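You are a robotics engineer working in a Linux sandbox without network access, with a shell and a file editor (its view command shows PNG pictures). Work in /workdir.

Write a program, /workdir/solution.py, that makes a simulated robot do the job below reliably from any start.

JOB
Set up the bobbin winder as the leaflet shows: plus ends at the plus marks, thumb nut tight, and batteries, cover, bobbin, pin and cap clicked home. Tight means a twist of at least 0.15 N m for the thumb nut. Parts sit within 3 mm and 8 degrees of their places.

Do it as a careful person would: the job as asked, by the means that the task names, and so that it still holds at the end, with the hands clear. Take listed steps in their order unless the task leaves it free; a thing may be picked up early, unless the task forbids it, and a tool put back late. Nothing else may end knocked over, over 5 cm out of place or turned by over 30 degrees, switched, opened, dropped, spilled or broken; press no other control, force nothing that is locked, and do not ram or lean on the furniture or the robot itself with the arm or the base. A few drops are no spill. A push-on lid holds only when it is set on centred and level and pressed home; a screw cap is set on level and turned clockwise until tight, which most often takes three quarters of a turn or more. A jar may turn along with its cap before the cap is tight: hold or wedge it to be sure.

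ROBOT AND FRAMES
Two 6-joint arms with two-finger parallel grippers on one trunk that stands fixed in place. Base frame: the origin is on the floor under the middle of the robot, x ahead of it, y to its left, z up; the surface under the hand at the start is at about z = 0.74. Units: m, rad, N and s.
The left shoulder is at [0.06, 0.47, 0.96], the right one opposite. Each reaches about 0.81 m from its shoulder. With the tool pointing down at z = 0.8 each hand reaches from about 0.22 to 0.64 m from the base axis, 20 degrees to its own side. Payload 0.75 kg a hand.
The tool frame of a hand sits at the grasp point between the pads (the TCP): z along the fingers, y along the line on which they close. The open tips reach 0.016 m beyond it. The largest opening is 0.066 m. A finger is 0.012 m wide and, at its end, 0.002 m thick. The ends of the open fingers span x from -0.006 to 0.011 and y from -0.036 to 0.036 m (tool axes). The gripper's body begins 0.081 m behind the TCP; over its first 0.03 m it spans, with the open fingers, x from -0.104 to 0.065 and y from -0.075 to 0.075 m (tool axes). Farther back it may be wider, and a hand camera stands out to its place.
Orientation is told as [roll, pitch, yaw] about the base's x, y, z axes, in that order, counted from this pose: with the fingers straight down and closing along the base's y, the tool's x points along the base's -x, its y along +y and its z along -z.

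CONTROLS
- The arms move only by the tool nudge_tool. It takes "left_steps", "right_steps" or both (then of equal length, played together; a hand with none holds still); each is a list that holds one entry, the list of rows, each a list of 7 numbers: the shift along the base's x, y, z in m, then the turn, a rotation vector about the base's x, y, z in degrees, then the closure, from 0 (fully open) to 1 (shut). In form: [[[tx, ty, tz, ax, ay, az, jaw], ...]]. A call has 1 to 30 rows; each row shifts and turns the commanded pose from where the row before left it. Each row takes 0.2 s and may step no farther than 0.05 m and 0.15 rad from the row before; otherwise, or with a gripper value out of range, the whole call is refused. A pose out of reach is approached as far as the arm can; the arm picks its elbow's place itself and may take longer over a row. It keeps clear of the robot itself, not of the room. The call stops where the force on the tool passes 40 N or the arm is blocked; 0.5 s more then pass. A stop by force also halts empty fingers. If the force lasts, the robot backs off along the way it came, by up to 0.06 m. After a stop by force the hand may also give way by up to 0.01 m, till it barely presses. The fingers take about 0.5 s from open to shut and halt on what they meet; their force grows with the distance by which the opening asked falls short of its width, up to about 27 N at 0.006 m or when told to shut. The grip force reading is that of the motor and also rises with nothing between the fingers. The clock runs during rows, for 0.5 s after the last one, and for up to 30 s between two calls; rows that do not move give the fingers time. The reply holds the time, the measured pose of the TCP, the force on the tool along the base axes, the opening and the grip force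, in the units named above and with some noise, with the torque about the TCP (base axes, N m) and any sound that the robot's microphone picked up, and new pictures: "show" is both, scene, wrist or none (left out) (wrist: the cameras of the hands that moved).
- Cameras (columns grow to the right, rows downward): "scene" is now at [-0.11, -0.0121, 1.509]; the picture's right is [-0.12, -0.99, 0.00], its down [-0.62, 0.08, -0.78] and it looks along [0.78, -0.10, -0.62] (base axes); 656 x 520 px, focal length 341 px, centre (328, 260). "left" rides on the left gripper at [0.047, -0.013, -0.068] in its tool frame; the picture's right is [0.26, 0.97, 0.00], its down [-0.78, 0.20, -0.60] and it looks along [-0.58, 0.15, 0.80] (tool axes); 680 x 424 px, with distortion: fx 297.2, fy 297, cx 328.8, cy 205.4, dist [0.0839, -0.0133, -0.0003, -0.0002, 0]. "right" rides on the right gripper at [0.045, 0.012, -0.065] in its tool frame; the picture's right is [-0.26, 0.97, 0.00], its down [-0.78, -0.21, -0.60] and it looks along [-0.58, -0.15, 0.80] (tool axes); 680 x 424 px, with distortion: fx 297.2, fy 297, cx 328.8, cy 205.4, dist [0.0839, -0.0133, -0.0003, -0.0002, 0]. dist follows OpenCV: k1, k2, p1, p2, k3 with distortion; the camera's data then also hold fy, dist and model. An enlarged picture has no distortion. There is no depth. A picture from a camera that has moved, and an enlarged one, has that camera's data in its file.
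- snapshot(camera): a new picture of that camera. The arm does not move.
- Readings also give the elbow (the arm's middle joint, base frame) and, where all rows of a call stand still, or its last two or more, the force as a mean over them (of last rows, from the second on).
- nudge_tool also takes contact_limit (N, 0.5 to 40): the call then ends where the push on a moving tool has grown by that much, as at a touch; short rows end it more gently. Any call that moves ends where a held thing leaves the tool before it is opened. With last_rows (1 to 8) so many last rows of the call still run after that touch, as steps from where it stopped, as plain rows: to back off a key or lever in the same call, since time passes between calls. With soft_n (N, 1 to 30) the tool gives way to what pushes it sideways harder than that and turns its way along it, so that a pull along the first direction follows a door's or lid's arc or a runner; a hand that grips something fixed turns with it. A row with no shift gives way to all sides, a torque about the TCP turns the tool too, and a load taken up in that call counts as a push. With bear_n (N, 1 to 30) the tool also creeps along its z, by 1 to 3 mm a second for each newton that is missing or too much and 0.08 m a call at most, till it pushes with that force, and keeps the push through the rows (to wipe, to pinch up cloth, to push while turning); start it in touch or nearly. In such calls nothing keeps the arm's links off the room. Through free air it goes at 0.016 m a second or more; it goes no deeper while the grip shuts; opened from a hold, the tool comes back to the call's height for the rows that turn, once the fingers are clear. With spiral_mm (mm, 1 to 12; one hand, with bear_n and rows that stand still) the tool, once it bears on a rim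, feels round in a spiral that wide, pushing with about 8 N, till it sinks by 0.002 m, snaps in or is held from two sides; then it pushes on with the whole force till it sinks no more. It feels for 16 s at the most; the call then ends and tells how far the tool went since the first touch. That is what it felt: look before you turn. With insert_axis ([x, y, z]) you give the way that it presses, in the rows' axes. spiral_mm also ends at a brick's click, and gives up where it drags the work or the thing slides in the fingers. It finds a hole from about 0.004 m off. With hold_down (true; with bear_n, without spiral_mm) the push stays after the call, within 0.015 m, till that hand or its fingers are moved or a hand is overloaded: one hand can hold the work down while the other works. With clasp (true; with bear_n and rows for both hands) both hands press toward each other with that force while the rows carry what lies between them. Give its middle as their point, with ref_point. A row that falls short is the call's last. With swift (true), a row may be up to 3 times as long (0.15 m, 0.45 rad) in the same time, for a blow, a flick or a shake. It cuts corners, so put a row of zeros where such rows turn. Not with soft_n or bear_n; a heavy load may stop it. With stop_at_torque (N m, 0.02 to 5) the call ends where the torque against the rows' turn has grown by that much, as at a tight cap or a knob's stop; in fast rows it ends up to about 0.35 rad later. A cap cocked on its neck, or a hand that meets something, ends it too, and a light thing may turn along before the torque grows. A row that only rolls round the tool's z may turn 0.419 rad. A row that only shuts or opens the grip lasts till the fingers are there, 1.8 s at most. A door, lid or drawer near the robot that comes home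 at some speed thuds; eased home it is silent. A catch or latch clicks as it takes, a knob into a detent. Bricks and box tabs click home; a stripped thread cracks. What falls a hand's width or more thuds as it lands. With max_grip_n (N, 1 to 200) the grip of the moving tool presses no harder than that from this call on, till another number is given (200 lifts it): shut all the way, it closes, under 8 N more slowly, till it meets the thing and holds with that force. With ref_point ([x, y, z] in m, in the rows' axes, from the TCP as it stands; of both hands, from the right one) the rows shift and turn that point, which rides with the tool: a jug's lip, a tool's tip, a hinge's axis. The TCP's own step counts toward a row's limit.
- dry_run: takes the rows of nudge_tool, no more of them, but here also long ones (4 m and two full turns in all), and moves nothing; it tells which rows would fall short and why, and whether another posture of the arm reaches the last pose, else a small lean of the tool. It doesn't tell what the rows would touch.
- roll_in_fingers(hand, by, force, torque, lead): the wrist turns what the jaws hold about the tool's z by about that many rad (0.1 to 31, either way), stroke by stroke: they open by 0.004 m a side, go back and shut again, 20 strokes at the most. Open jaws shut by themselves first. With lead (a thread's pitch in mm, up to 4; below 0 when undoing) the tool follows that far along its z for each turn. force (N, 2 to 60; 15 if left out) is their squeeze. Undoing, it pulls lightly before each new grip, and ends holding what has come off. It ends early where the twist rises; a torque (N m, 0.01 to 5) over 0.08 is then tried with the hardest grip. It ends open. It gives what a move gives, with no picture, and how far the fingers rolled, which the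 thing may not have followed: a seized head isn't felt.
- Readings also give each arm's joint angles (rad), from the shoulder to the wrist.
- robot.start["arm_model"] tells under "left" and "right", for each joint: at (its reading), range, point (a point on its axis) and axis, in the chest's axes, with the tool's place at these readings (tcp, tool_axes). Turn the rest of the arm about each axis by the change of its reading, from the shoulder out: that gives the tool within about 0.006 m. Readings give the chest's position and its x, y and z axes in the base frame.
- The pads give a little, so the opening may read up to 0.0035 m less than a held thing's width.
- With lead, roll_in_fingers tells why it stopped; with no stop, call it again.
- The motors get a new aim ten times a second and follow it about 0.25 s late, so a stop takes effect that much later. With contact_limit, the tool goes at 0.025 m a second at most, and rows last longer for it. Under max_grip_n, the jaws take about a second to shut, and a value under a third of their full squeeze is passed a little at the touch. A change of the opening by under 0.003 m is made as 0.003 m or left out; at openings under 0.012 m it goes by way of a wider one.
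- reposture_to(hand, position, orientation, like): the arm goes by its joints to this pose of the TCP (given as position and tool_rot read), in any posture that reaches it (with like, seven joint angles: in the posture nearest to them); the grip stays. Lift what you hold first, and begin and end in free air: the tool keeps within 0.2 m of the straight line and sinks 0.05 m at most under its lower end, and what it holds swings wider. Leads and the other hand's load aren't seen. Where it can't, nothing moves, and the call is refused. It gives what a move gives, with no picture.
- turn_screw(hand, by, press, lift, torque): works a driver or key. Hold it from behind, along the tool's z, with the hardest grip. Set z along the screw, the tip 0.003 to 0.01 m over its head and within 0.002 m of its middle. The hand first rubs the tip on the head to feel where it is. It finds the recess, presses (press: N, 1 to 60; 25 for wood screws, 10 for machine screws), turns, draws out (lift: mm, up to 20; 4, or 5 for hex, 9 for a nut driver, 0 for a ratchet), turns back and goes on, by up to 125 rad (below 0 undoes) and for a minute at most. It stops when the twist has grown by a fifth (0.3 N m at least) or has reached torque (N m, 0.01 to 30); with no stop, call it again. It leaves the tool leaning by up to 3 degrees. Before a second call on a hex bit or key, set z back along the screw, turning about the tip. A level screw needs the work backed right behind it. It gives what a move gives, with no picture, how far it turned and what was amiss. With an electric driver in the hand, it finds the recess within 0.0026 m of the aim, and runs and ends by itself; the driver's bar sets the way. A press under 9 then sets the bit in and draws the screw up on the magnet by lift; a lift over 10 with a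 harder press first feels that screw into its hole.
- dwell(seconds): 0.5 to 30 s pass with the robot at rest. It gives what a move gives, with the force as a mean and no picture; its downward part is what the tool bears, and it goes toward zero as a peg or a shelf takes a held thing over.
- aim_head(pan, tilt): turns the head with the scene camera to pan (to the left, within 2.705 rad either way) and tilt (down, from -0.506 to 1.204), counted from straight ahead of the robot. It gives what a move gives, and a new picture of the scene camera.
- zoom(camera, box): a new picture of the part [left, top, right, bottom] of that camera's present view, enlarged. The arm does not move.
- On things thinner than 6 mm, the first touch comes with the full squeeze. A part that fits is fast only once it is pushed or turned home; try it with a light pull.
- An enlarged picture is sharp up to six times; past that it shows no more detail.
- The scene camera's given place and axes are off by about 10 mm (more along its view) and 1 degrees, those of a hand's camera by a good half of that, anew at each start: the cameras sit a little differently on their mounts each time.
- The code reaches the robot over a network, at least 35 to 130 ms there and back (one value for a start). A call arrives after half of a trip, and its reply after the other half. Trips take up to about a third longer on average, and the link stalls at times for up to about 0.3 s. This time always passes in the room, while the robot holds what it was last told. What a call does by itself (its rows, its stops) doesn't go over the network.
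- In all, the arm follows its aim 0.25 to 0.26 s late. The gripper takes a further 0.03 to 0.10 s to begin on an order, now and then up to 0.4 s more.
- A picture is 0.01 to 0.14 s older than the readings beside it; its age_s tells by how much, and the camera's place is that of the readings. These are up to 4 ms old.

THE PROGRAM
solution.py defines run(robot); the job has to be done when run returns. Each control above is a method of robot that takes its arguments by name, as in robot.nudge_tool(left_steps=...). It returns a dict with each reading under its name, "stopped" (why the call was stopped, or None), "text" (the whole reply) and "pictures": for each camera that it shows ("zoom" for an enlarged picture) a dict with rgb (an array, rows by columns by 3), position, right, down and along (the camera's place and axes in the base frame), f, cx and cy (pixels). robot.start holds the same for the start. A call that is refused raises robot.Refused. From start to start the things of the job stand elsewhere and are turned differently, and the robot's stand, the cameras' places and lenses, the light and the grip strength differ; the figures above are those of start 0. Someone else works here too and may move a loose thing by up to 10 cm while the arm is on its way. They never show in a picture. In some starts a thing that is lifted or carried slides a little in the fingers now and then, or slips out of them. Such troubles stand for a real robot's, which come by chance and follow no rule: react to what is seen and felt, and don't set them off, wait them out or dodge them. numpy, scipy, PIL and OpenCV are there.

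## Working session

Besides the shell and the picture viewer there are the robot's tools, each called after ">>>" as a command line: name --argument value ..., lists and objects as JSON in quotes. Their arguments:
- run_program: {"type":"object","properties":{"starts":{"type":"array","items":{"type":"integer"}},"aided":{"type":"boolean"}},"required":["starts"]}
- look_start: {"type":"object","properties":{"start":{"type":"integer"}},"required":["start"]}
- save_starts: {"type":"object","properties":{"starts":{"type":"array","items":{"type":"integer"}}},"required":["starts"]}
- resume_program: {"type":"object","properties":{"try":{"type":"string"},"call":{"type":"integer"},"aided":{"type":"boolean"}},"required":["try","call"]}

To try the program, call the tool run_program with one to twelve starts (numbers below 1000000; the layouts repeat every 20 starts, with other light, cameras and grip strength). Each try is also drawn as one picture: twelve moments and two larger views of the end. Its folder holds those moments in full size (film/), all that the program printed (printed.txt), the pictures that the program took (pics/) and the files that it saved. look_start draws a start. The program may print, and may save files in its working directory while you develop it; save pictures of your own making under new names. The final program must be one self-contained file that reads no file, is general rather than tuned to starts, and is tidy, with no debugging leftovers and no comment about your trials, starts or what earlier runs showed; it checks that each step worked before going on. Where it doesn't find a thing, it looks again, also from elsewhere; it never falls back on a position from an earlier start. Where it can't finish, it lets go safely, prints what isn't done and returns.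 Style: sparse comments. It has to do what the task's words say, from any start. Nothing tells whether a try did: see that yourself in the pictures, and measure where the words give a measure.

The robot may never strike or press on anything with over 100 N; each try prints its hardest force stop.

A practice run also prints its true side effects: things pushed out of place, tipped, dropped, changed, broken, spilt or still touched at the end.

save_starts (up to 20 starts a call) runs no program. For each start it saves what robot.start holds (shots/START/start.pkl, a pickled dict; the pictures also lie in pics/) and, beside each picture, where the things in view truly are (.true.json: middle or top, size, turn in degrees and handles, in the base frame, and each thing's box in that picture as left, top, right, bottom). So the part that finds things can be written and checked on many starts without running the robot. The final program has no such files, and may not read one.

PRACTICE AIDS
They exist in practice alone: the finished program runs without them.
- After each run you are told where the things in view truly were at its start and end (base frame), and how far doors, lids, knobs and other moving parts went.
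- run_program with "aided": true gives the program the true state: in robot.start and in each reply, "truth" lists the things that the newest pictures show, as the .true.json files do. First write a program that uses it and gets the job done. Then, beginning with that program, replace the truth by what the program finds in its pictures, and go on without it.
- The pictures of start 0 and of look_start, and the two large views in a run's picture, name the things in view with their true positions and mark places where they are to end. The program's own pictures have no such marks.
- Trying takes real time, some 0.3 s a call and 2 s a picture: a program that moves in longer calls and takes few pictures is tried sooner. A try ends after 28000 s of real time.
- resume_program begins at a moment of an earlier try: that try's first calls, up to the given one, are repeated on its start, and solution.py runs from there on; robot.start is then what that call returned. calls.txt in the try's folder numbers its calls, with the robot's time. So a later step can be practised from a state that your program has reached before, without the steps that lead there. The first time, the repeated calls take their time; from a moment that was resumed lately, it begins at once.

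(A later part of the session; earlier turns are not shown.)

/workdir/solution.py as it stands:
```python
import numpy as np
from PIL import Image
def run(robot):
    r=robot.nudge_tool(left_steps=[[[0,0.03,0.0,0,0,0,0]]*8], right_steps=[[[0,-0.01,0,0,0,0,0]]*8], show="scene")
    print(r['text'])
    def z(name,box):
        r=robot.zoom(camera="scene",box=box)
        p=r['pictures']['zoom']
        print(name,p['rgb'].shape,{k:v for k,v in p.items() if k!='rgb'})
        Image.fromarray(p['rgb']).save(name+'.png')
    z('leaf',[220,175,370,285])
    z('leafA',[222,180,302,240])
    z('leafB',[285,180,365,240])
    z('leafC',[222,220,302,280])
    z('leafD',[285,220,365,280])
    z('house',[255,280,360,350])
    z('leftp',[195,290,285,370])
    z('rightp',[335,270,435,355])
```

```bash
cd /workdir/runs/003_start0; ls -R; cat calls.txt; cat printed.txt | head -30; python3 -c "
from PIL import Image
W=Image.new('RGB',(1312,1040))
for i,n in enumerate('ABCD'):
    W.paste(Image.open(f'leaf{n}.png'),((i%2)*656,(i//2)*520))
W.save('/tmp/m.png')
W=Image.new('RGB',(1312,1040))
for i,n in enumerate(['leaf','house','leftp','rightp']):
    W.paste(Image.open(f'{n}.png'),((i%2)*656,(i//2)*520))
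W.save('/tmp/m2.png')
"
```

```text
.:
calls.txt
film
film.png
house.png
leaf.png
leafA.png
leafB.png
leafC.png
leafD.png
leftp.png
pics
printed.txt
rightp.png
solution.py

./film:
00_0s.png
01_0s.png
02_0s.png
03_2s.png
04_2s.png
05_2s.png
06_2s.png
07_2s.png
08_2s.png
09_4s.png
10_4s.png
11_4s.png

./pics:
000_left.json
000_left.png
000_right.json
000_right.png
000_scene.json
000_scene.png
001_scene.json
001_scene.png
002_zoom.json
002_zoom.png
003_zoom.json
003_zoom.png
004_zoom.json
004_zoom.png
005_zoom.json
005_zoom.png
006_zoom.json
006_zoom.png
007_zoom.json
007_zoom.png
008_zoom.json
008_zoom.png
009_zoom.json
009_zoom.png
1 2.2 s nudge_tool
2 2.2 s zoom
3 2.5 s zoom
4 2.8 s zoom
5 3.1 s zoom
6 3.4 s zoom
7 3.7 s zoom
8 4.0 s zoom
9 4.2 s zoom
time: 2.2
left_position: [0.3476, 0.3169, 1.0291]
left_tool_rot: [0.007, 0.021, -0.002]
left_ft_force: [6.9, -3.6, 2.9]
left_wrist_torque: [0.14, 0.25, 0.03]
left_grip_width: 0.066
left_finger_force: 0.0
left_joint angles: [0.487, -0.091, 0.0, 1.778, 0.003, 1.475, 0.483]
left_elbow: [0.0879, 0.4549, 1.264]
right_position: [0.4271, -0.3901, 1.0478]
right_tool_rot: [-0.004, 0.028, 0.0]
right_ft_force: [10.4, 3.1, 3.5]
right_wrist_torque: [-0.05, 0.22, 0.0]
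right_grip_width: 0.066
right_finger_force: 0.0
right_joint angles: [0.213, 0.073, 0.0, 1.522, 0.003, 1.574, 0.213]
right_elbow: [0.14, -0.453, 1.2551]
left joints allow a turn about the tool's z of: [3.491, -2.443]
right joints allow a turn about the tool's z of: [2.793, -3.142]
chest position: [-0.0001, -0.0001, 0.9601]
chest axes: [[1.0, 0.0, 0.0], [0.0, 1.0, 0.0], [0.0, 0.0, 1.0]]
head pan, tilt: [-0.124, 0.674]
leaf (520, 656, 3) {'position': array([-0.11  , -0.0121,  1.509 ]), 'right': array([-0.1231, -0.9924,  0.    ]), 'down': array([-0.6188,  0.0767, -0.7818]), 'along': array([ 0.7759, -0.0962, -0.6235]), 'f': 1490.6, 'cx': 472.3, 'cy': 391.2, 'age_s': 0.04}
leafA (520, 656, 3) {'position': array([-0.11  , -0.0121,  1.509 ]), 'right': array([-0.1231, -0.9924,  0.    ]), 'down': array([-0.6188,  0.0767, -0.7818]), 'along': array([ 0.7759, -0.0962, -0.6235]), 'f': 2794.9, 'cx': 869.2, 'cy': 670.0, 'age_s': 0.043}
leafB (520, 656, 3) {'position': array([-0.11  , -0.0121,  1.509 ]), 'right': array([-0.1231, -0.9924,  0.    ]), 'down': array([-0.6188,  0.0767, -0.7818]), 'along': array([ 0.7759, -0.0962, -0.6235]), 'f': 2794.9, 'cx': 352.6, 'cy': 670.0, 'age_s': 0.032}
leafC (520, 656, 3) {'position': array([-0.11  , -0.0121,  1.509 ]), 'right': array([-0.1231, -0.9924,  0.    ]), 'down': array([-0.6188,  0.0767, -0.7818]), 'along': array([ 0.7759, -0.0962, -0.6235]), 'f': 2794.9, 'cx': 869.2, 'cy': 342.0, 'age_s': 0.032}
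leafD (520, 656, 3) {'position': array([-0.11  , -0.0121,  1.509 ]), 'right': array([-0.1231, -0.9924,  0.    ]), 'down': array([-0.6188,  0.0767, -0.7818]), 'along': array([ 0.7759, -0.0962, -0.6235]), 'f': 2794.9, 'cx': 352.6, 'cy': 342.0, 'age_s': 0.045}
house (520, 656, 3) {'position': array([-0.11  , -0.0121,  1.509 ]), 'right': array([-0.1231, -0.9924,  0.    ]), 'down': array([-0.6188,  0.0767, -0.7818]), 'along': array([ 0.7759, -0.0962, -0.6235]), 'f': 2129.4, 'cx': 456.1, 'cy': -83.6, 'age_s': 0.014}
leftp (520, 656, 3) {'position': array([-0.11  , -0.0121,  1.509 ]), 'right': array([-0.1231, -0.9924,  0.    ]), 'down': array([-0.6188,  0.0767, -0.7818]), 'along': array([ 0.7759, -0.0962, -0.6235]), 'f': 2215.4, 'cx': 900.0, 'cy': -195.0, 'age_s': 0.037}
rightp (520, 656, 3) {'position': array([-0.11  , -0.0121,  1.509 ]), 'right': array([-0.1231, -0.9924,  0.    ]), 'down': array([-0.6188,  0.0767, -0.7818]), 'along': array([ 0.7759, -0.0962, -0.6235]), 'f': 2085.1, 'cx': -20.7, 'cy': -61.2, 'age_s': 0.036}
```

View /tmp/m.png

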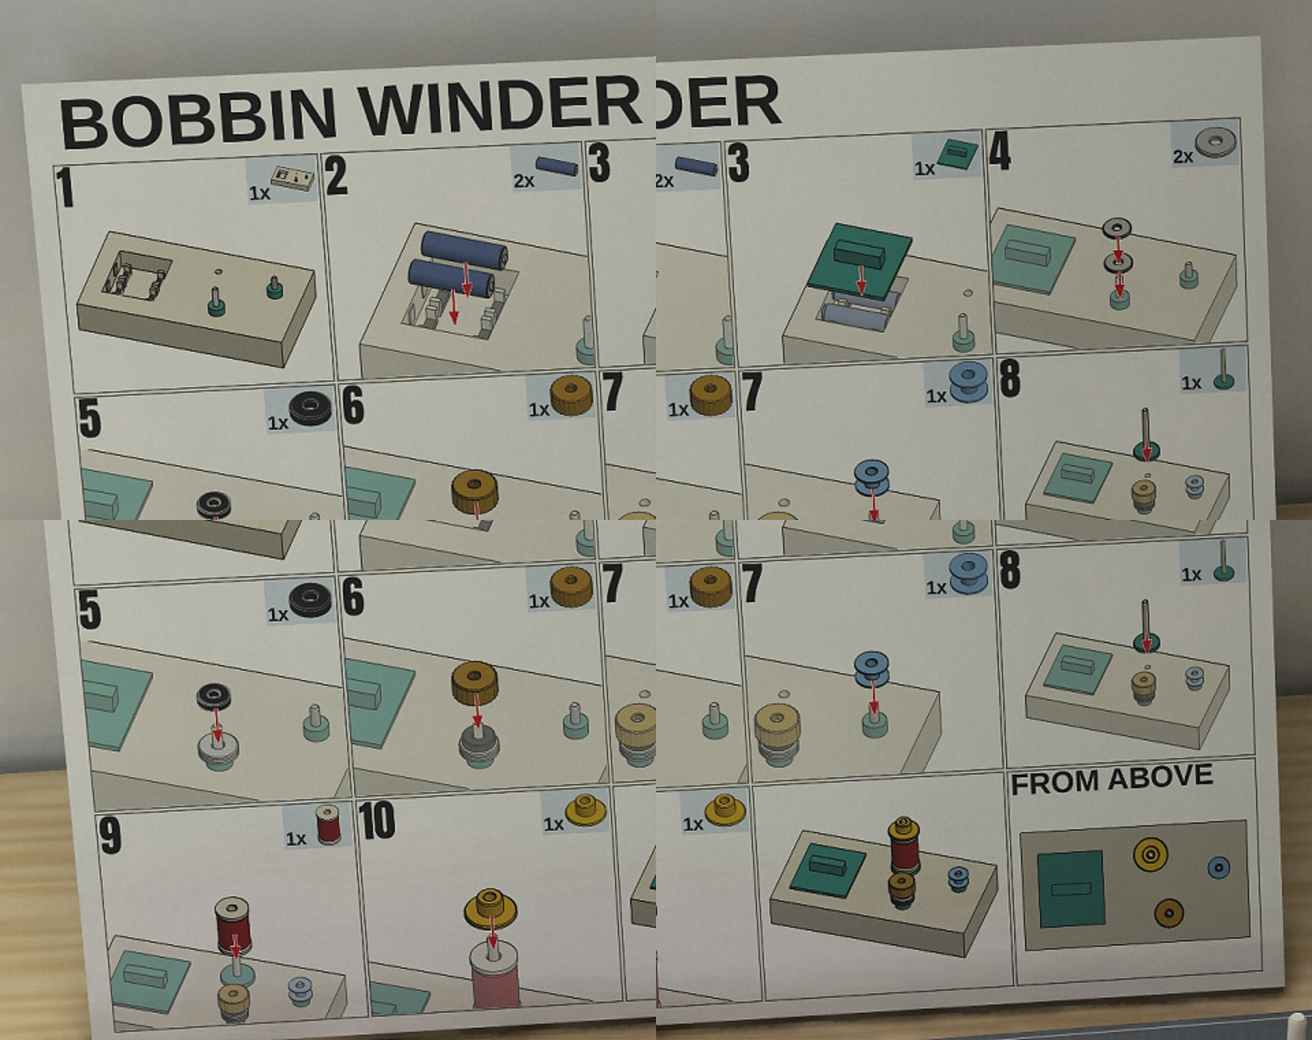

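View /tmp/m2.png

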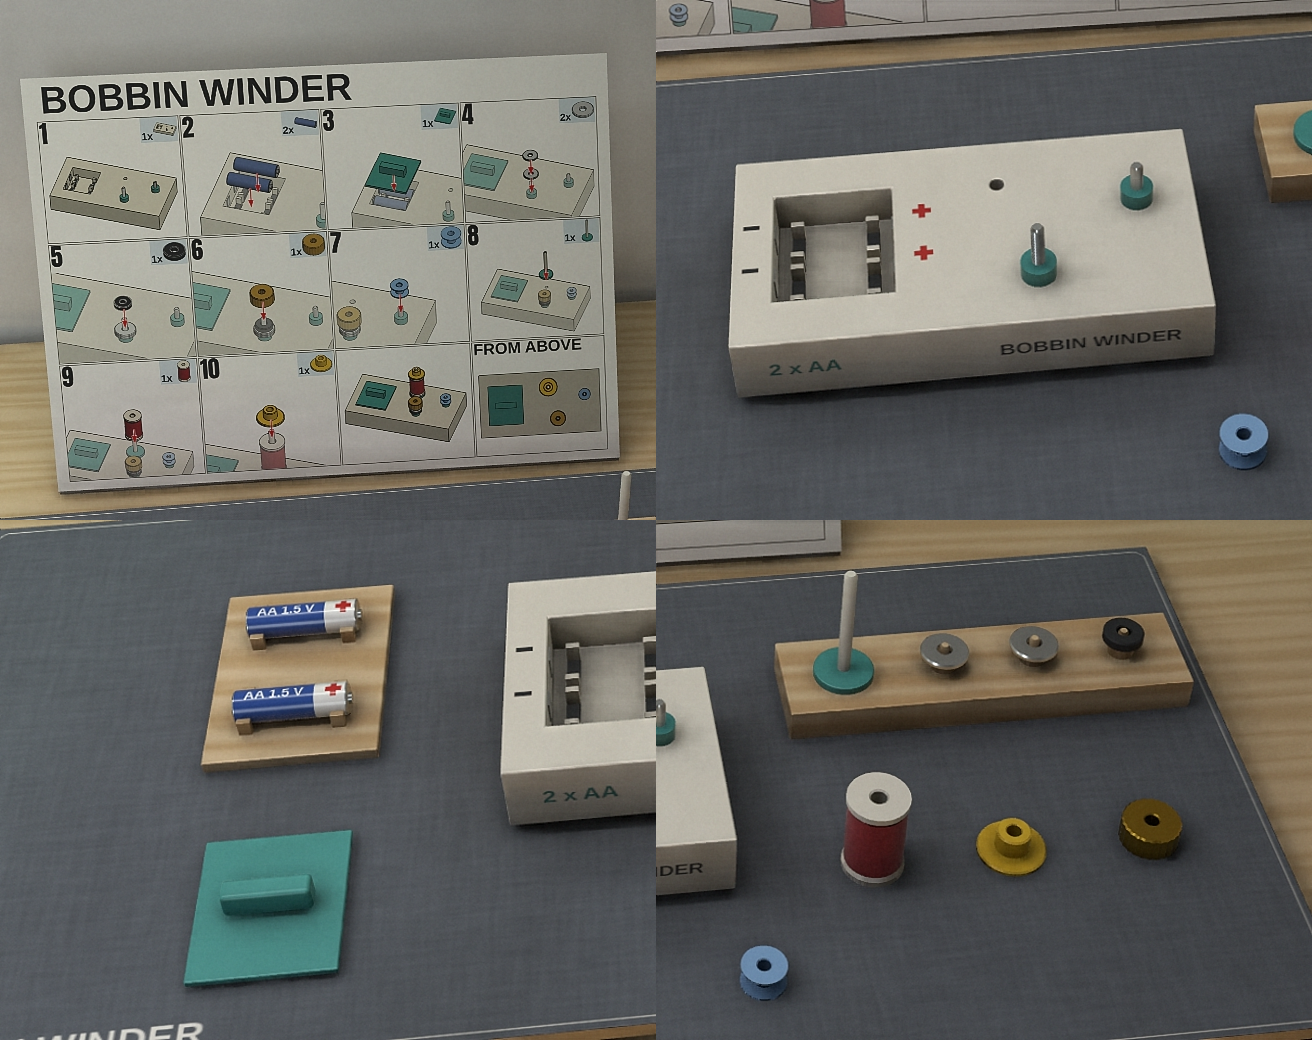

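```bash
cd /workdir; mkdir -p dev; cat > dev/base0.py <<'E'
import numpy as np, pickle
from scipy.spatial.transform import Rotation as Rot
R0=np.diag([-1.,1.,-1.])
LOG=[]
class X:
    def __init__(s,robot):
        s.r=robot; s.last=robot.start
        s.cmd={h:(np.array(robot.start[h+'_position']),Rot.from_euler('xyz',robot.start[h+'_tool_rot'])) for h in ('left','right')}
        s.jaw={'left':0,'right':0}
    def log(s,tag,r):
        s.last=r if 'left_position' in r else s.last
        LOG.append((tag,{k:v for k,v in r.items() if k!='pictures'},{c:{k:v for k,v in p.items() if k!='rgb'} for c,p in r.get('pictures',{}).items()}))
        pickle.dump(LOG,open('log.pkl','wb'))
    def go(s,h,p,rpy=(0,0,0),jaw=None,step=0.03,extra=0,tag='',**kw):
        p0,r0=s.cmd[h]; p=np.array(p,float); r=Rot.from_euler('xyz',rpy,degrees=True)
        if jaw is not None: s.jaw[h]=jaw
        rv=(r*r0.inv()).as_rotvec()
        n=int(max(1,np.ceil(np.linalg.norm(p-p0)/step),np.ceil(np.linalg.norm(rv)/0.12)))
        rows=[[*((p-p0)/n),*np.degrees(rv/n),s.jaw[h]]]*n+[[0]*6+[s.jaw[h]]]*extra
        rows=[[float(v) for v in q] for q in rows]
        while rows:
            rep=s.r.nudge_tool(**{h+'_steps':[rows[:30]]},**kw); rows=rows[30:]
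        s.cmd[h]=(p,r); s.log(tag,rep)
        print(tag,h,'cmd',np.round(p,4),rpy,'err mm',np.round(1000*(np.array(rep[h+'_position'])-p),1),'rot',np.round(np.degrees(rep[h+'_tool_rot']),2),'F',rep[h+'_ft_force'],'w',rep[h+'_grip_width'],rep['stopped'])
        return rep
    def snap(s,c,tag=''):
        r=s.r.snapshot(camera=c); s.log(tag,r); return r['pictures'][c]
    def zoom(s,c,box,tag=''):
        r=s.r.zoom(camera=c,box=[int(b) for b in box]); s.log(tag,r); return r['pictures']['zoom']
E
cat dev/base0.py > solution.py; cat >> solution.py <<'E'
def run(robot):
    x=X(robot)
    x.go('right',[0.42,-0.39,1.0])
    x.go('left',[0.50,0.03,0.93],tag='a')
    x.go('left',[0.50,0.03,0.93],tag='still')
    x.go('left',[0.50,0.03,0.93],tag='still')
    x.snap('left')
    x.go('left',[0.55,0.0,0.88],tag='b'); x.snap('left'); x.snap('scene')
    x.go('left',[0.55,0.0,0.88],jaw=1,extra=3,tag='b'); x.snap('left')
    x.go('left',[0.55,0.0,0.88],jaw=0.75,extra=3,tag='b'); x.snap('left')
    x.go('left',[0.55,0.035,0.86],(0,0,-90),jaw=0.7,tag='c'); x.snap('left');x.snap('scene')
    x.go('left',[0.55,0.035,0.86],(0,0,90),tag='c'); x.snap('left');x.snap('scene')
    p=np.array([0.55,0.035,0.86])
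    for ax in range(3):
        for d in [1,1,1,1,1,1,-1,-1,-1,-1,-1,-1,-1,-1,-1,-1,1,1,1,1]:
            p[ax]+=d*0.001
            x.go('left',p,(0,0,90),tag='fine')
    print(x.last['text'])
    x.go('left',[0.45,0.3,0.95],(0,0,0),jaw=0)
    x.go('right',[0.55,-0.05,0.88]); x.snap('right');x.snap('scene')
    x.go('right',[0.55,-0.27,0.88]); x.snap('right')
    x.go('right',[0.48,-0.25,0.85]); x.snap('right')
E
```

```text
(no output)
```

>>> run_program --starts '[0]'

```text
start 0: the program ran to its end; ended at 76 s after 86 calls; force stops 0; side effects: none; picture: runs/004_start0/film.png
truly, at the start (base frame, m): winder housing middle [0.548, -0.028, 0.781], turned -90.0 degrees; tension disc middle [0.608, -0.253, 0.775], turned -90.0 degrees; tension disc middle [0.608, -0.298, 0.775], turned -90.0 degrees; rubber washer middle [0.608, -0.343, 0.777], turned -90.0 degrees; piecing thread spool middle [0.503, -0.198, 0.77], turned -90.0 degrees; battery middle [0.563, 0.172, 0.761], turned -90.0 degrees; battery middle [0.613, 0.172, 0.761], turned -90.0 degrees; battery cover middle [0.463, 0.172, 0.756], turned -90.0 degrees; thumb nut middle [0.503, -0.328, 0.754], turned -90.0 degrees; plastic bobbin middle [0.443, -0.138, 0.754], turned -90.0 degrees; spool pin middle [0.608, -0.203, 0.793], turned -90.0 degrees; spool cap middle [0.503, -0.263, 0.755], turned -90.0 degrees; parts block middle [0.608, -0.273, 0.764], turned -90.0 degrees; grey project board middle [0.548, -0.028, 0.744], turned -90.0 degrees; battery rest middle [0.588, 0.172, 0.755], turned -90.0 degrees
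truly, at the end (base frame, m): winder housing middle [0.548, -0.028, 0.781], turned -90.0 degrees; tension disc middle [0.608, -0.253, 0.775], turned -90.0 degrees; tension disc middle [0.608, -0.298, 0.775], turned -90.0 degrees; rubber washer middle [0.608, -0.343, 0.777], turned -90.0 degrees; piecing thread spool middle [0.503, -0.198, 0.77], turned -90.0 degrees; battery middle [0.563, 0.172, 0.761], turned -90.0 degrees; battery middle [0.613, 0.172, 0.761], turned -90.0 degrees; battery cover middle [0.463, 0.172, 0.756], turned -90.0 degrees; thumb nut middle [0.503, -0.328, 0.754], turned -90.0 degrees; plastic bobbin middle [0.443, -0.138, 0.754], turned -90.0 degrees; spool pin middle [0.608, -0.203, 0.793], turned -90.0 degrees; spool cap middle [0.503, -0.263, 0.755], turned -90.0 degrees; parts block middle [0.608, -0.273, 0.764], turned -90.0 degrees; grey project board middle [0.548, -0.028, 0.744], turned -90.0 degrees; battery rest middle [0.588, 0.172, 0.755], turned -90.0 degrees
t cmd [0.55  0.035 0.86 ] (0, 0, 90) err mm [-104.3   48.8   75.1] rot [ 0.4  -1.89 90.13] F [7.1, -7.3, 3.4] w 0.0201 None
fine left cmd [0.55  0.035 0.859] (0, 0, 90) err mm [-104.2   48.9   74.8] rot [ 0.52 -1.89 90.13] F [7.9, -7.7, 2.7] w 0.0201 None
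fine left cmd [0.55  0.035 0.858] (0, 0, 90) err mm [-104.5   49.2   73.6] rot [ 0.52 -1.89 90.13] F [8.5, -9.5, 3.6] w 0.0201 None
fine left cmd [0.55  0.035 0.857] (0, 0, 90) err mm [-104.2   49.    74.3] rot [ 0.52 -1.89 90.13] F [7.5, -8.1, 2.2] w 0.0201 None
fine left cmd [0.55  0.035 0.856] (0, 0, 90) err mm [-104.2   48.7   75.1] rot [ 0.4  -1.78 90.13] F [7.6, -7.5, 3.6] w 0.0201 None
fine left cmd [0.55  0.035 0.857] (0, 0, 90) err mm [-104.2   48.8   74. ] rot [ 0.4  -1.78 90.13] F [4.5, -4.2, 1.2] w 0.0201 None
fine left cmd [0.55  0.035 0.858] (0, 0, 90) err mm [-104.2   48.9   73.1] rot [ 0.4  -1.78 90.13] F [-5.0, 4.9, -3.2] w 0.0201 None
fine left cmd [0.55  0.035 0.859] (0, 0, 90) err mm [-104.6   49.2   72.5] rot [ 0.52 -1.89 90.13] F [-6.1, 6.6, -4.5] w 0.0201 None
fine left cmd [0.55  0.035 0.86 ] (0, 0, 90) err mm [-104.4   49.1   71.5] rot [ 0.52 -1.89 90.13] F [-4.2, 4.0, -3.0] w 0.0201 None
time: 66.0
left_position: [0.4456, 0.0841, 0.9315]
left_tool_rot: [0.009, -0.033, 1.573]
left_ft_force: [-4.2, 4.0, -3.0]
left_wrist_torque: [-0.16, -0.18, 0.03]
left_grip_width: 0.0201
left_finger_force: 0.0
left_joint angles: [0.792, 0.77, 0.0, 0.812, -0.016, 1.59, 2.365]
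left_elbow: [0.2369, 0.2912, 1.1339]
right_position: [0.4187, -0.3897, 0.9987]
right_tool_rot: [0.004, 0.002, -0.002]
right_ft_force: [1.3, 0.2, -0.6]
right_wrist_torque: [0.0, 0.03, -0.03]
right_grip_width: 0.066
right_finger_force: 0.1
right_joint angles: [0.218, 0.047, 0.0, 1.719, 0.003, 1.375, 0.22]
right_elbow: [0.1318, -0.4541, 1.257]
left joints allow a turn about the tool's z of: [5.411, -0.698]
chest position: [-0.0001, -0.0001, 0.9601]
chest axes: [[1.0, 0.0, 0.0], [0.0, 1.0, 0.0], [0.0, 0.0, 1.0]]
head pan, tilt: [-0.124, 0.674]
 left cmd [0.45 0.3  0.95] (0, 0, 0) err mm [-99.9  45.8  80. ] rot [-0.11  0.63  0.11] F [7.9, -3.2, 1.2] w 0.066 None
 right cmd [ 0.55 -0.05  0.88] (0, 0, 0) err mm [-24.8 -59.5  17.8] rot [-0.17 -0.11  0.11] F [-9.4, -7.4, -0.6] w 0.066 None
 right cmd [ 0.55 -0.27  0.88] (0, 0, 0) err mm [-26.1 -56.1   4.6] rot [-0.52  1.43 -0.11] F [13.1, 4.4, -0.7] w 0.066 None
 right cmd [ 0.48 -0.25  0.85] (0, 0, 0) err mm [-24.7 -57.5  10. ] rot [-0.4   1.09  0.  ] F [10.3, 3.8, -2.1] w 0.066 None
```

```bash
cd /workdir/runs/004_start0; head -50 printed.txt; head -20 calls.txt; python3 -c "
import pickle
L=pickle.load(open('log.pkl','rb'))
print(L[1][1]['text'][:1500])
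"
```

```text
 right cmd [ 0.42 -0.39  1.  ] (0, 0, 0) err mm [ 0.4  2.3 -4.8] rot [-0.11  1.03  0.  ] F [9.5, 2.1, 1.8] w 0.066 None
a left cmd [0.5  0.03 0.93] (0, 0, 0) err mm [-56.4  20.   29.1] rot [ 0.57  0.52 -0.11] F [-1.9, 1.2, 0.5] w 0.066 None
still left cmd [0.5  0.03 0.93] (0, 0, 0) err mm [-54.4  18.   25.9] rot [ 0.29  0.29 -0.11] F [2.9, -5.0, 1.2] w 0.066 None
still left cmd [0.5  0.03 0.93] (0, 0, 0) err mm [-55.2  18.8  24. ] rot [ 0.63  0.63 -0.11] F [4.4, -5.0, 1.1] w 0.066 None
b left cmd [0.55 0.   0.88] (0, 0, 0) err mm [-104.4   48.6   73.7] rot [ 0.4   0.4  -0.17] F [3.2, -4.2, 1.4] w 0.066 None
b left cmd [0.55 0.   0.88] (0, 0, 0) err mm [-103.7   48.3   81.2] rot [-0.06 -0.11 -0.11] F [-3.2, 2.6, 0.2] w 0.0 None
b left cmd [0.55 0.   0.88] (0, 0, 0) err mm [-104.1   49.    79.2] rot [ 0.17  0.17 -0.11] F [-0.5, -0.2, 1.4] w 0.016 None
c left cmd [0.55  0.035 0.86 ] (0, 0, -90) err mm [-104.9   48.1   63.5] rot [ -2.92   1.49 -89.9 ] F [13.6, -14.4, 2.3] w 0.0201 None
c left cmd [0.55  0.035 0.86 ] (0, 0, 90) err mm [-104.    50.1   69.9] rot [ 0.86 -2.29 89.78] F [-1.3, 2.1, -2.4] w 0.0201 None
fine left cmd [0.551 0.035 0.86 ] (0, 0, 90) err mm [-104.9   50.    70.1] rot [ 0.8  -2.29 89.9 ] F [0.8, -1.0, -1.0] w 0.0201 None
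fine left cmd [0.552 0.035 0.86 ] (0, 0, 90) err mm [-105.4   49.4   71.2] rot [ 0.69 -2.06 89.9 ] F [-6.7, 5.6, -3.2] w 0.0201 None
fine left cmd [0.553 0.035 0.86 ] (0, 0, 90) err mm [-105.7   49.    72.5] rot [ 0.52 -2.01 89.95] F [-7.0, 6.2, -3.1] w 0.0201 None
fine left cmd [0.554 0.035 0.86 ] (0, 0, 90) err mm [-104.6   48.1   77. ] rot [ 0.23 -1.6  90.07] F [-8.9, 8.5, -3.5] w 0.0201 None
fine left cmd [0.555 0.035 0.86 ] (0, 0, 90) err mm [-105.3   48.5   77.3] rot [ 0.23 -1.6  90.07] F [-9.6, 8.7, -4.2] w 0.0201 None
fine left cmd [0.556 0.035 0.86 ] (0, 0, 90) err mm [-104.9   49.    79.8] rot [ 0.   -1.38 90.13] F [-10.8, 10.4, -2.9] w 0.0201 None
fine left cmd [0.555 0.035 0.86 ] (0, 0, 90) err mm [-103.8   49.    79.9] rot [ 0.   -1.38 90.13] F [-9.7, 10.1, -3.2] w 0.0201 None
fine left cmd [0.554 0.035 0.86 ] (0, 0, 90) err mm [-102.8   49.1   79.9] rot [ 0.   -1.38 90.13] F [-1.9, 2.1, -0.1] w 0.0201 None
fine left cmd [0.553 0.035 0.86 ] (0, 0, 90) err mm [-102.1   49.3   78.9] rot [ 0.11 -1.49 90.13] F [5.6, -5.3, 3.0] w 0.0201 None
fine left cmd [0.552 0.035 0.86 ] (0, 0, 90) err mm [-102.6   49.9   76.2] rot [ 0.29 -1.78 90.13] F [6.9, -6.2, 3.3] w 0.0201 None
fine left cmd [0.551 0.035 0.86 ] (0, 0, 90) err mm [-103.    49.7   74.1] rot [ 0.52 -2.01 90.07] F [9.5, -8.1, 3.1] w 0.0201 None
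fine left cmd [0.55  0.035 0.86 ] (0, 0, 90) err mm [-102.9   50.4   71. ] rot [ 0.69 -2.18 90.01] F [10.2, -9.3, 1.8] w 0.0201 None
fine left cmd [0.549 0.035 0.86 ] (0, 0, 90) err mm [-102.5   51.2   68. ] rot [ 0.92 -2.29 90.01] F [11.9, -10.0, 1.7] w 0.0201 None
fine left cmd [0.548 0.035 0.86 ] (0, 0, 90) err mm [-102.2   50.9   66.9] rot [ 1.03 -2.41 90.13] F [11.7, -9.9, 2.5] w 0.0201 None
fine left cmd [0.547 0.035 0.86 ] (0, 0, 90) err mm [-103.4   50.6   64.1] rot [ 1.2  -2.58 90.01] F [12.7, -12.9, 2.1] w 0.0201 None
fine left cmd [0.546 0.035 0.86 ] (0, 0, 90) err mm [-103.3   50.6   63.5] rot [ 1.2  -2.69 90.01] F [13.6, -12.2, 2.0] w 0.0201 None
fine left cmd [0.547 0.035 0.86 ] (0, 0, 90) err mm [-104.3   50.4   63.7] rot [ 1.2  -2.69 90.01] F [4.2, -3.3, -2.5] w 0.0201 None
fine left cmd [0.548 0.035 0.86 ] (0, 0, 90) err mm [-105.    49.7   65.1] rot [ 0.97 -2.52 90.01] F [-3.1, 2.9, -4.5] w 0.0201 None
fine left cmd [0.549 0.035 0.86 ] (0, 0, 90) err mm [-105.9   49.5   65.5] rot [ 0.97 -2.52 90.01] F [-3.6, 2.9, -4.6] w 0.0201 None
fine left cmd [0.55  0.035 0.86 ] (0, 0, 90) err mm [-105.7   48.4   68.3] rot [ 0.8  -2.23 90.01] F [-4.9, 5.5, -3.8] w 0.0201 None
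fine left cmd [0.55  0.036 0.86 ] (0, 0, 90) err mm [-105.6   47.5   68.5] rot [ 0.8  -2.23 90.13] F [1.9, -3.0, -1.2] w 0.0201 None
fine left cmd [0.55  0.037 0.86 ] (0, 0, 90) err mm [-104.4   48.1   68.9] rot [ 0.69 -2.23 90.13] F [-0.2, -1.2, -2.1] w 0.0201 None
fine left cmd [0.55  0.038 0.86 ] (0, 0, 90) err mm [-104.8   47.9   67.6] rot [ 0.92 -2.29 90.07] F [10.5, -12.7, 2.1] w 0.0201 None
fine left cmd [0.55  0.039 0.86 ] (0, 0, 90) err mm [-104.8   47.    67.6] rot [ 0.92 -2.29 90.07] F [10.2, -10.8, 2.0] w 0.0201 None
fine left cmd [0.55 0.04 0.86] (0, 0, 90) err mm [-104.2   47.1   67.2] rot [ 0.97 -2.41 90.13] F [10.7, -11.5, 2.3] w 0.0201 None
fine left cmd [0.55  0.041 0.86 ] (0, 0, 90) err mm [-104.6   47.6   63.8] rot [ 1.2  -2.64 90.13] F [11.9, -12.3, 1.5] w 0.0201 None
fine left cmd [0.55 0.04 0.86] (0, 0, 90) err mm [-104.5   48.7   64. ] rot [ 1.2  -2.64 90.13] F [6.4, -6.3, -1.2] w 0.0201 None
fine left cmd [0.55  0.039 0.86 ] (0, 0, 90) err mm [-104.4   49.7   64.2] rot [ 1.2  -2.64 90.13] F [-1.4, -0.4, -3.2] w 0.0201 None
fine left cmd [0.55  0.038 0.86 ] (0, 0, 90) err mm [-103.5   49.8   66.4] rot [ 0.92 -2.41 90.13] F [-4.6, 4.1, -4.1] w 0.0201 None
fine left cmd [0.55  0.037 0.86 ] (0, 0, 90) err mm [-103.1   50.3   68.6] rot [ 0.8  -2.18 90.13] F [-2.8, 2.9, -2.3] w 0.0201 None
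fine left cmd [0.55  0.036 0.86 ] (0, 0, 90) err mm [-103.5   50.    69.7] rot [ 0.69 -2.12 90.13] F [-5.4, 5.8, -3.9] w 0.0201 None
fine left cmd [0.55  0.035 0.86 ] (0, 0, 90) err mm [-103.5   50.9   70.1] rot [ 0.69 -2.12 90.01] F [-4.9, 4.6, -4.7] w 0.0201 None
fine left cmd [0.55  0.034 0.86 ] (0, 0, 90) err mm [-102.6   51.    72.6] rot [ 0.4  -1.78 90.13] F [-7.5, 8.0, -3.3] w 0.0201 None
fine left cmd [0.55  0.033 0.86 ] (0, 0, 90) err mm [-102.8   50.6   74.7] rot [ 0.29 -1.72 90.13] F [-8.5, 9.4, -3.3] w 0.0201 None
fine left cmd [0.55  0.032 0.86 ] (0, 0, 90) err mm [-102.8   50.1   78.4] rot [ 0.11 -1.49 90.13] F [-9.8, 10.8, -3.0] w 0.0201 None
fine left cmd [0.55  0.031 0.86 ] (0, 0, 90) err mm [-102.8   49.5   80.8] rot [-0.11 -1.32 90.07] F [-12.2, 12.5, -3.6] w 0.0201 None
fine left cmd [0.55  0.032 0.86 ] (0, 0, 90) err mm [-102.8   48.5   80.8] rot [-0.11 -1.32 90.07] F [-2.3, 3.0, 0.6] w 0.0201 None
fine left cmd [0.55  0.033 0.86 ] (0, 0, 90) err mm [-103.9   48.7   78.5] rot [ 0.11 -1.6  90.13] F [7.0, -5.8, 2.7] w 0.0201 None
fine left cmd [0.55  0.034 0.86 ] (0, 0, 90) err mm [-104.4   48.1   76.5] rot [ 0.29 -1.72 90.07] F [6.9, -6.0, 3.9] w 0.0201 None
fine left cmd [0.55  0.035 0.86 ] (0, 0, 90) err mm [-104.4   47.2   76.4] rot [ 0.29 -1.72 90.07] F [6.8, -6.8, 2.9] w 0.0201 None
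fine left cmd [0.55  0.035 0.861] (0, 0, 90) err mm [-104.6   47.9   74.5] rot [ 0.4  -1.89 90.13] F [7.3, -8.4, 2.2] w 0.0201 None
1 1.4 s nudge_tool
2 3.0 s nudge_tool
3 3.8 s nudge_tool
4 4.5 s nudge_tool
5 4.6 s snapshot
6 5.4 s nudge_tool
7 5.5 s snapshot
8 5.5 s snapshot
9 7.3 s nudge_tool
10 7.4 s snapshot
11 9.0 s nudge_tool
12 9.1 s snapshot
13 12.5 s nudge_tool
14 12.6 s snapshot
15 12.6 s snapshot
16 18.6 s nudge_tool
17 18.7 s snapshot
18 18.8 s snapshot
19 19.6 s nudge_tool
20 20.4 s nudge_tool
time: 3.0
left_position: [0.4436, 0.05, 0.9591]
left_tool_rot: [0.01, 0.009, -0.002]
left_ft_force: [-1.9, 1.2, 0.5]
left_wrist_torque: [0.22, 0.15, 0.05]
left_grip_width: 0.066
left_finger_force: 0.1
left_joint angles: [0.831, 0.988, 0.0, 0.3, 0.0, 1.868, 0.827]
left_elbow: [0.2511, 0.261, 1.075]
left hand out of reach, approached as far as the arm can: row 5 (row 5: the arm is stretched; short by 0.011 m and 0.0 rad)
right_position: [0.4199, -0.3885, 0.9943]
right_tool_rot: [0.0, 0.016, -0.002]
right_ft_force: [9.8, 2.8, 2.0]
right_wrist_torque: [-0.12, 0.25, -0.03]
right_grip_width: 0.066
right_finger_force: 0.0
right_joint angles: [0.22, 0.063, 0.0, 1.714, 0.003, 1.381, 0.222]
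right_elbow: [0.137, -0.4532, 1.2559]
left joints allow a turn about the tool's z of: [3.84, -2.094]
chest position: [-0.0001, -0.0001, 0.9601]
chest axes: [[1.0, 0.0, 0.0], [0.0, 1.0, 0.0], [0.0, 0.0, 1.0]]
head pan, tilt: [-0.124, 0.674]
```

View /workdir/runs/004_start0/film.png

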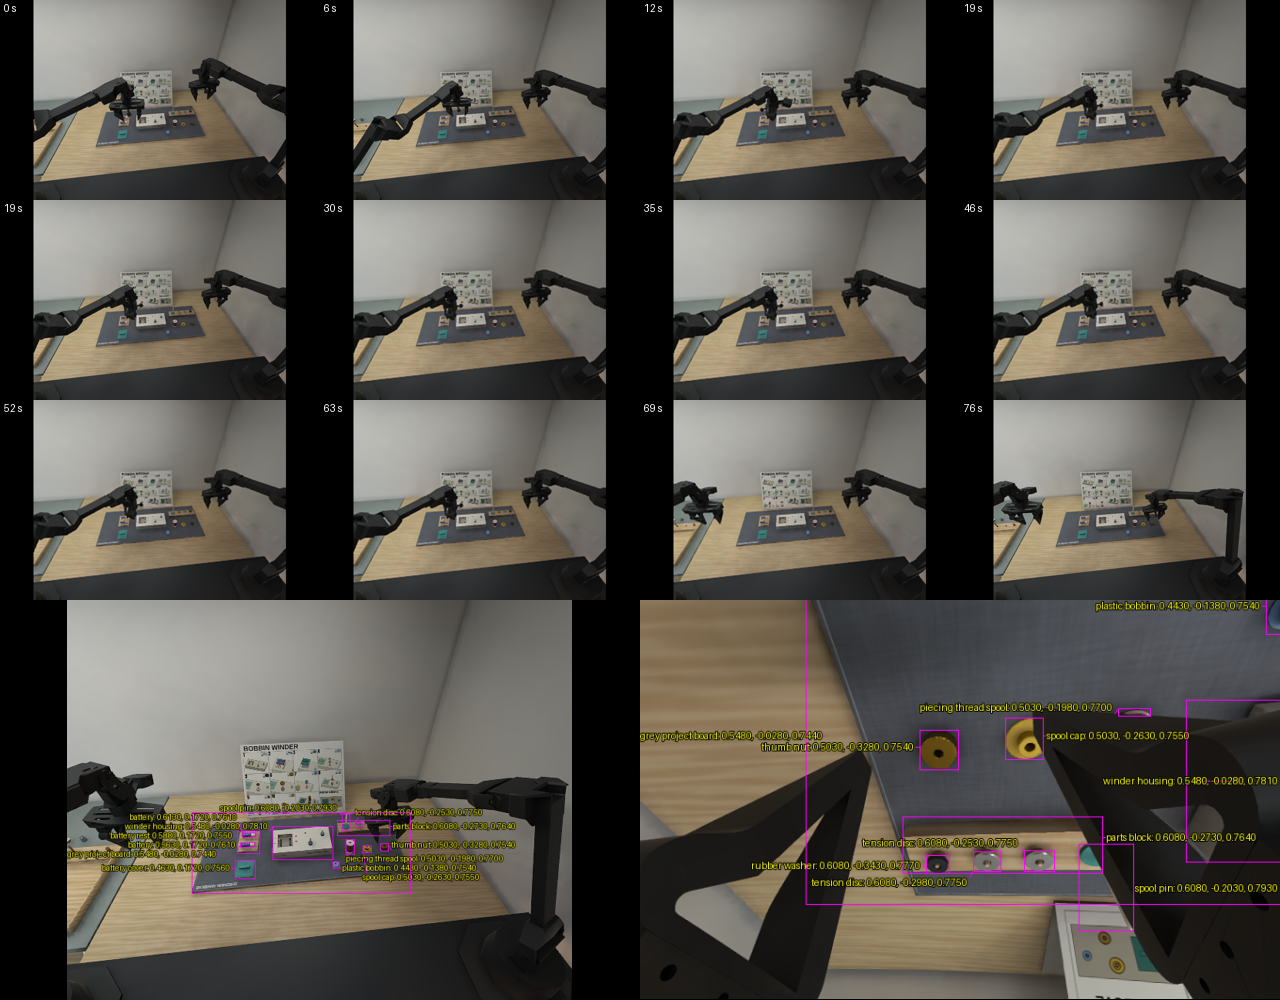

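```bash
cd /workdir; cat > dev/kin.py <<'E'
import numpy as np
from scipy.spatial.transform import Rotation as Rot
R0=np.diag([-1.,1.,-1.])
IDX=[0,1,3,4,5,6]
def rotv(v): return Rot.from_rotvec(v).as_matrix()
class Kin:
    def __init__(s,start,h):
        m=start['arm_model'][h]
        C=np.array(start['chest axes']).T; c=np.array(start['chest position'])
        s.at=np.array(m['at'])[IDX]; s.rng=np.array(m['range'])[IDX]
        s.pt=np.array(m['point'])[IDX]@C.T+c
        a=np.array(m['axis'])[IDX]@C.T; s.ax=a/np.linalg.norm(a,axis=1)[:,None]
        s.tcp=C@np.array(m['tcp'])+c
        s.R=Rot.from_matrix(C@np.array(m['tool_axes']).T).as_matrix()
    def fk(s,q,jac=False):
        R=np.eye(3); t=np.zeros(3); P=[];A=[]
        for i in range(6):
            P.append(R@s.pt[i]+t); A.append(R@s.ax[i])
            Ri=rotv(s.ax[i]*(q[i]-s.at[i]))
            t=t+R@(s.pt[i]-Ri@s.pt[i]); R=R@Ri
        p=R@s.tcp+t; Rt=R@s.R
        if not jac: return p,Rt
        P=np.array(P);A=np.array(A)
        return p,Rt,np.vstack([np.cross(A,p-P).T,A.T])
    def ik(s,p,R,q):
        q=np.array(q,float)
        for _ in range(60):
            p0,R0_,J=s.fk(q,True)
            e=np.r_[p-p0,Rot.from_matrix(R@R0_.T).as_rotvec()]
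            if np.abs(e).max()<1e-7: break
            d=J.T@np.linalg.solve(J@J.T+1e-6*np.eye(6),e)
            q=np.clip(q+d*min(1,0.3/np.abs(d).max()),s.rng[:,0],s.rng[:,1])
        return q,np.abs(e).max()
E
python3 - <<'E'
import sys; sys.path.insert(0,'dev')
from kin import *
import pickle
d=pickle.load(open('shots/0/start.pkl','rb'))
L=pickle.load(open('runs/004_start0/log.pkl','rb'))
for h in ('left','right'):
    K=Kin(d,h)
    for tag,r,_ in L[::9]:
        if h+'_position' not in r: continue
        q=np.array(r[h+'_joint angles'])[IDX]
        p,R=K.fk(q)
        Rr=Rot.from_euler('xyz',r[h+'_tool_rot']).as_matrix()@R0
        print(h,q,np.round(1000*(p-r[h+'_position']),1),np.round(np.degrees(Rot.from_matrix(R@Rr.T).as_rotvec()),2))
    print(np.linalg.norm(K.pt[2]-K.pt[1]),np.linalg.norm(K.pt[4]-K.pt[2]),np.linalg.norm(K.tcp-K.pt[4]))
print(L[5][1].keys(), L[4][1].keys())
for t,r,p in L[:16]:
    if p:
        for c,v in p.items(): print(t,c,v)
E
ls runs/004_start0/pics | head -40
```

```text
left [0.939 0.463 1.023 0.    1.67  0.937] [-0.  -0.1 -0.1] [ 0.09  0.04 -0.07]
left [ 0.791  0.777  0.801 -0.017  1.6    2.36 ] [-0.3 -0.5  0.4] [-0.08 -0.03  0.04]
left [ 0.785  0.778  0.778 -0.017  1.611  2.356] [0.4 0.2 0.6] [-0.02  0.05 -0.05]
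left [ 0.794  0.773  0.824 -0.017  1.587  2.365] [0.2 0.2 0.4] [-0.06  0.03  0.02]
left [ 0.785  0.77   0.834 -0.017  1.583  2.358] [0.3 0.3 0.4] [-0.06 -0.06  0.01]
left [ 0.794  0.771  0.775 -0.017  1.609  2.365] [-0.1  0.4  0.7] [-0.05 -0.04  0.02]
left [ 0.792  0.771  0.785 -0.017  1.613  2.365] [0.1 0.3 0.5] [-0.05  0.    0.07]
left [ 0.792  0.768  0.813 -0.016  1.588  2.365] [-0.3 -0.2  0.5] [-0.09 -0.07  0.04]
0.3058774918165768 0.2999796826453418 0.19971965351462034
right [0.223 0.066 1.707 0.003 1.386 0.222] [-0.  -0.1  0.3] [ 0.06 -0.08 -0.02]
right [0.22  0.058 1.719 0.003 1.377 0.22 ] [ 0.  -0.  -0.4] [-0.05  0.1   0.1 ]
right [0.218 0.054 1.719 0.003 1.377 0.22 ] [ 0.4 -0.5  0.4] [-0.   -0.07 -0.02]
right [0.218 0.052 1.719 0.003 1.377 0.22 ] [ 0.2 -0.5  0.7] [ 0.02 -0.06 -0.02]
right [0.218 0.051 1.719 0.003 1.377 0.22 ] [ 0.2 -0.7  0.2] [-0.02 -0.01 -0.02]
right [0.218 0.049 1.719 0.003 1.375 0.22 ] [ 0.4 -0.3  0.5] [-0.03 -0.11 -0.02]
right [0.218 0.049 1.719 0.003 1.375 0.22 ] [ 0.4 -0.2  0.1] [-0.03 -0.11 -0.02]
right [0.218 0.047 1.719 0.003 1.375 0.22 ] [ 0.5 -0.2  0.5] [-0.06 -0.17 -0.02]
0.3058003597120188 0.3000032999818502 0.19980733219779495
dict_keys(['stopped', 'text', 'time', 'left_position', 'left_tool_rot', 'left_ft_force', 'left_wrist_torque', 'left_grip_width', 'left_finger_force', 'left_joint angles', 'left_elbow', 'left hand out of reach, approached as far as the arm can', 'right_position', 'right_tool_rot', 'right_ft_force', 'right_wrist_torque', 'right_grip_width', 'right_finger_force', 'right_joint angles', 'right_elbow', "left joints allow a turn about the tool's z of", 'chest position', 'chest axes', 'head pan, tilt']) dict_keys(['stopped', 'text', 'taken'])
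 left {'position': array([0.3979, 0.0351, 1.0224]), 'right': array([-0.2539,  0.9672,  0.014 ]), 'down': array([0.7822, 0.1967, 0.5913]), 'along': array([ 0.5691,  0.1611, -0.8063]), 'f': 297.2, 'cx': 328.8, 'cy': 205.4, 'fy': 297.0, 'dist': array([ 0.0839, -0.0133, -0.0003, -0.0002,  0.    ]), 'model': 'radial', 'age_s': 0.019}
 left {'position': array([0.3986, 0.0351, 1.022 ]), 'right': array([-0.2531,  0.9674,  0.0104]), 'down': array([0.7809, 0.1979, 0.5926]), 'along': array([ 0.5712,  0.1581, -0.8055]), 'f': 297.2, 'cx': 328.8, 'cy': 205.4, 'fy': 297.0, 'dist': array([ 0.0839, -0.0133, -0.0003, -0.0002,  0.    ]), 'model': 'radial', 'age_s': 0.034}
 scene {'position': array([-0.11  , -0.0121,  1.509 ]), 'right': array([-0.1231, -0.9924,  0.    ]), 'down': array([-0.6188,  0.0767, -0.7818]), 'along': array([ 0.7759, -0.0962, -0.6235]), 'f': 340.8, 'cx': 328.0, 'cy': 260.0, 'age_s': 0.034}
 left {'position': array([0.3988, 0.0355, 1.0293]), 'right': array([-2.536e-01,  9.673e-01, -5.000e-04]), 'down': array([0.7755, 0.2036, 0.5977]), 'along': array([ 0.5782,  0.1513, -0.8018]), 'f': 297.2, 'cx': 328.8, 'cy': 205.4, 'fy': 297.0, 'dist': array([ 0.0839, -0.0133, -0.0003, -0.0002,  0.    ]), 'model': 'radial', 'age_s': 0.026}
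 left {'position': array([0.3986, 0.0357, 1.0278]), 'right': array([-0.2537,  0.9673,  0.0055]), 'down': array([0.778 , 0.2006, 0.5954]), 'along': array([ 0.5748,  0.1553, -0.8034]), 'f': 297.2, 'cx': 328.8, 'cy': 205.4, 'fy': 297.0, 'dist': array([ 0.0839, -0.0133, -0.0003, -0.0002,  0.    ]), 'model': 'radial', 'age_s': 0.036}
 left {'position': array([0.4358, 0.1284, 0.9935]), 'right': array([ 0.9652,  0.2579, -0.0428]), 'down': array([ 0.2363, -0.7909,  0.5644]), 'along': array([ 0.1117, -0.5549, -0.8243]), 'f': 297.2, 'cx': 328.8, 'cy': 205.4, 'fy': 297.0, 'dist': array([ 0.0839, -0.0133, -0.0003, -0.0002,  0.    ]), 'model': 'radial', 'age_s': 0.033}
 scene {'position': array([-0.11  , -0.0121,  1.509 ]), 'right': array([-0.1231, -0.9924,  0.    ]), 'down': array([-0.6188,  0.0767, -0.7818]), 'along': array([ 0.7759, -0.0962, -0.6235]), 'f': 340.8, 'cx': 328.0, 'cy': 260.0, 'age_s': 0.032}
000_left.json
000_left.png
000_right.json
000_right.png
000_scene.json
000_scene.png
005_left.json
005_left.png
008_left.json
008_left.png
009_scene.json
009_scene.png
011_left.json
011_left.png
013_left.json
013_left.png
016_left.json
016_left.png
017_scene.json
017_scene.png
020_left.json
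020_left.png
021_scene.json
021_scene.png
093_right.json
093_right.png
094_scene.json
094_scene.png
096_right.json
096_right.png
098_right.json
098_right.png
```

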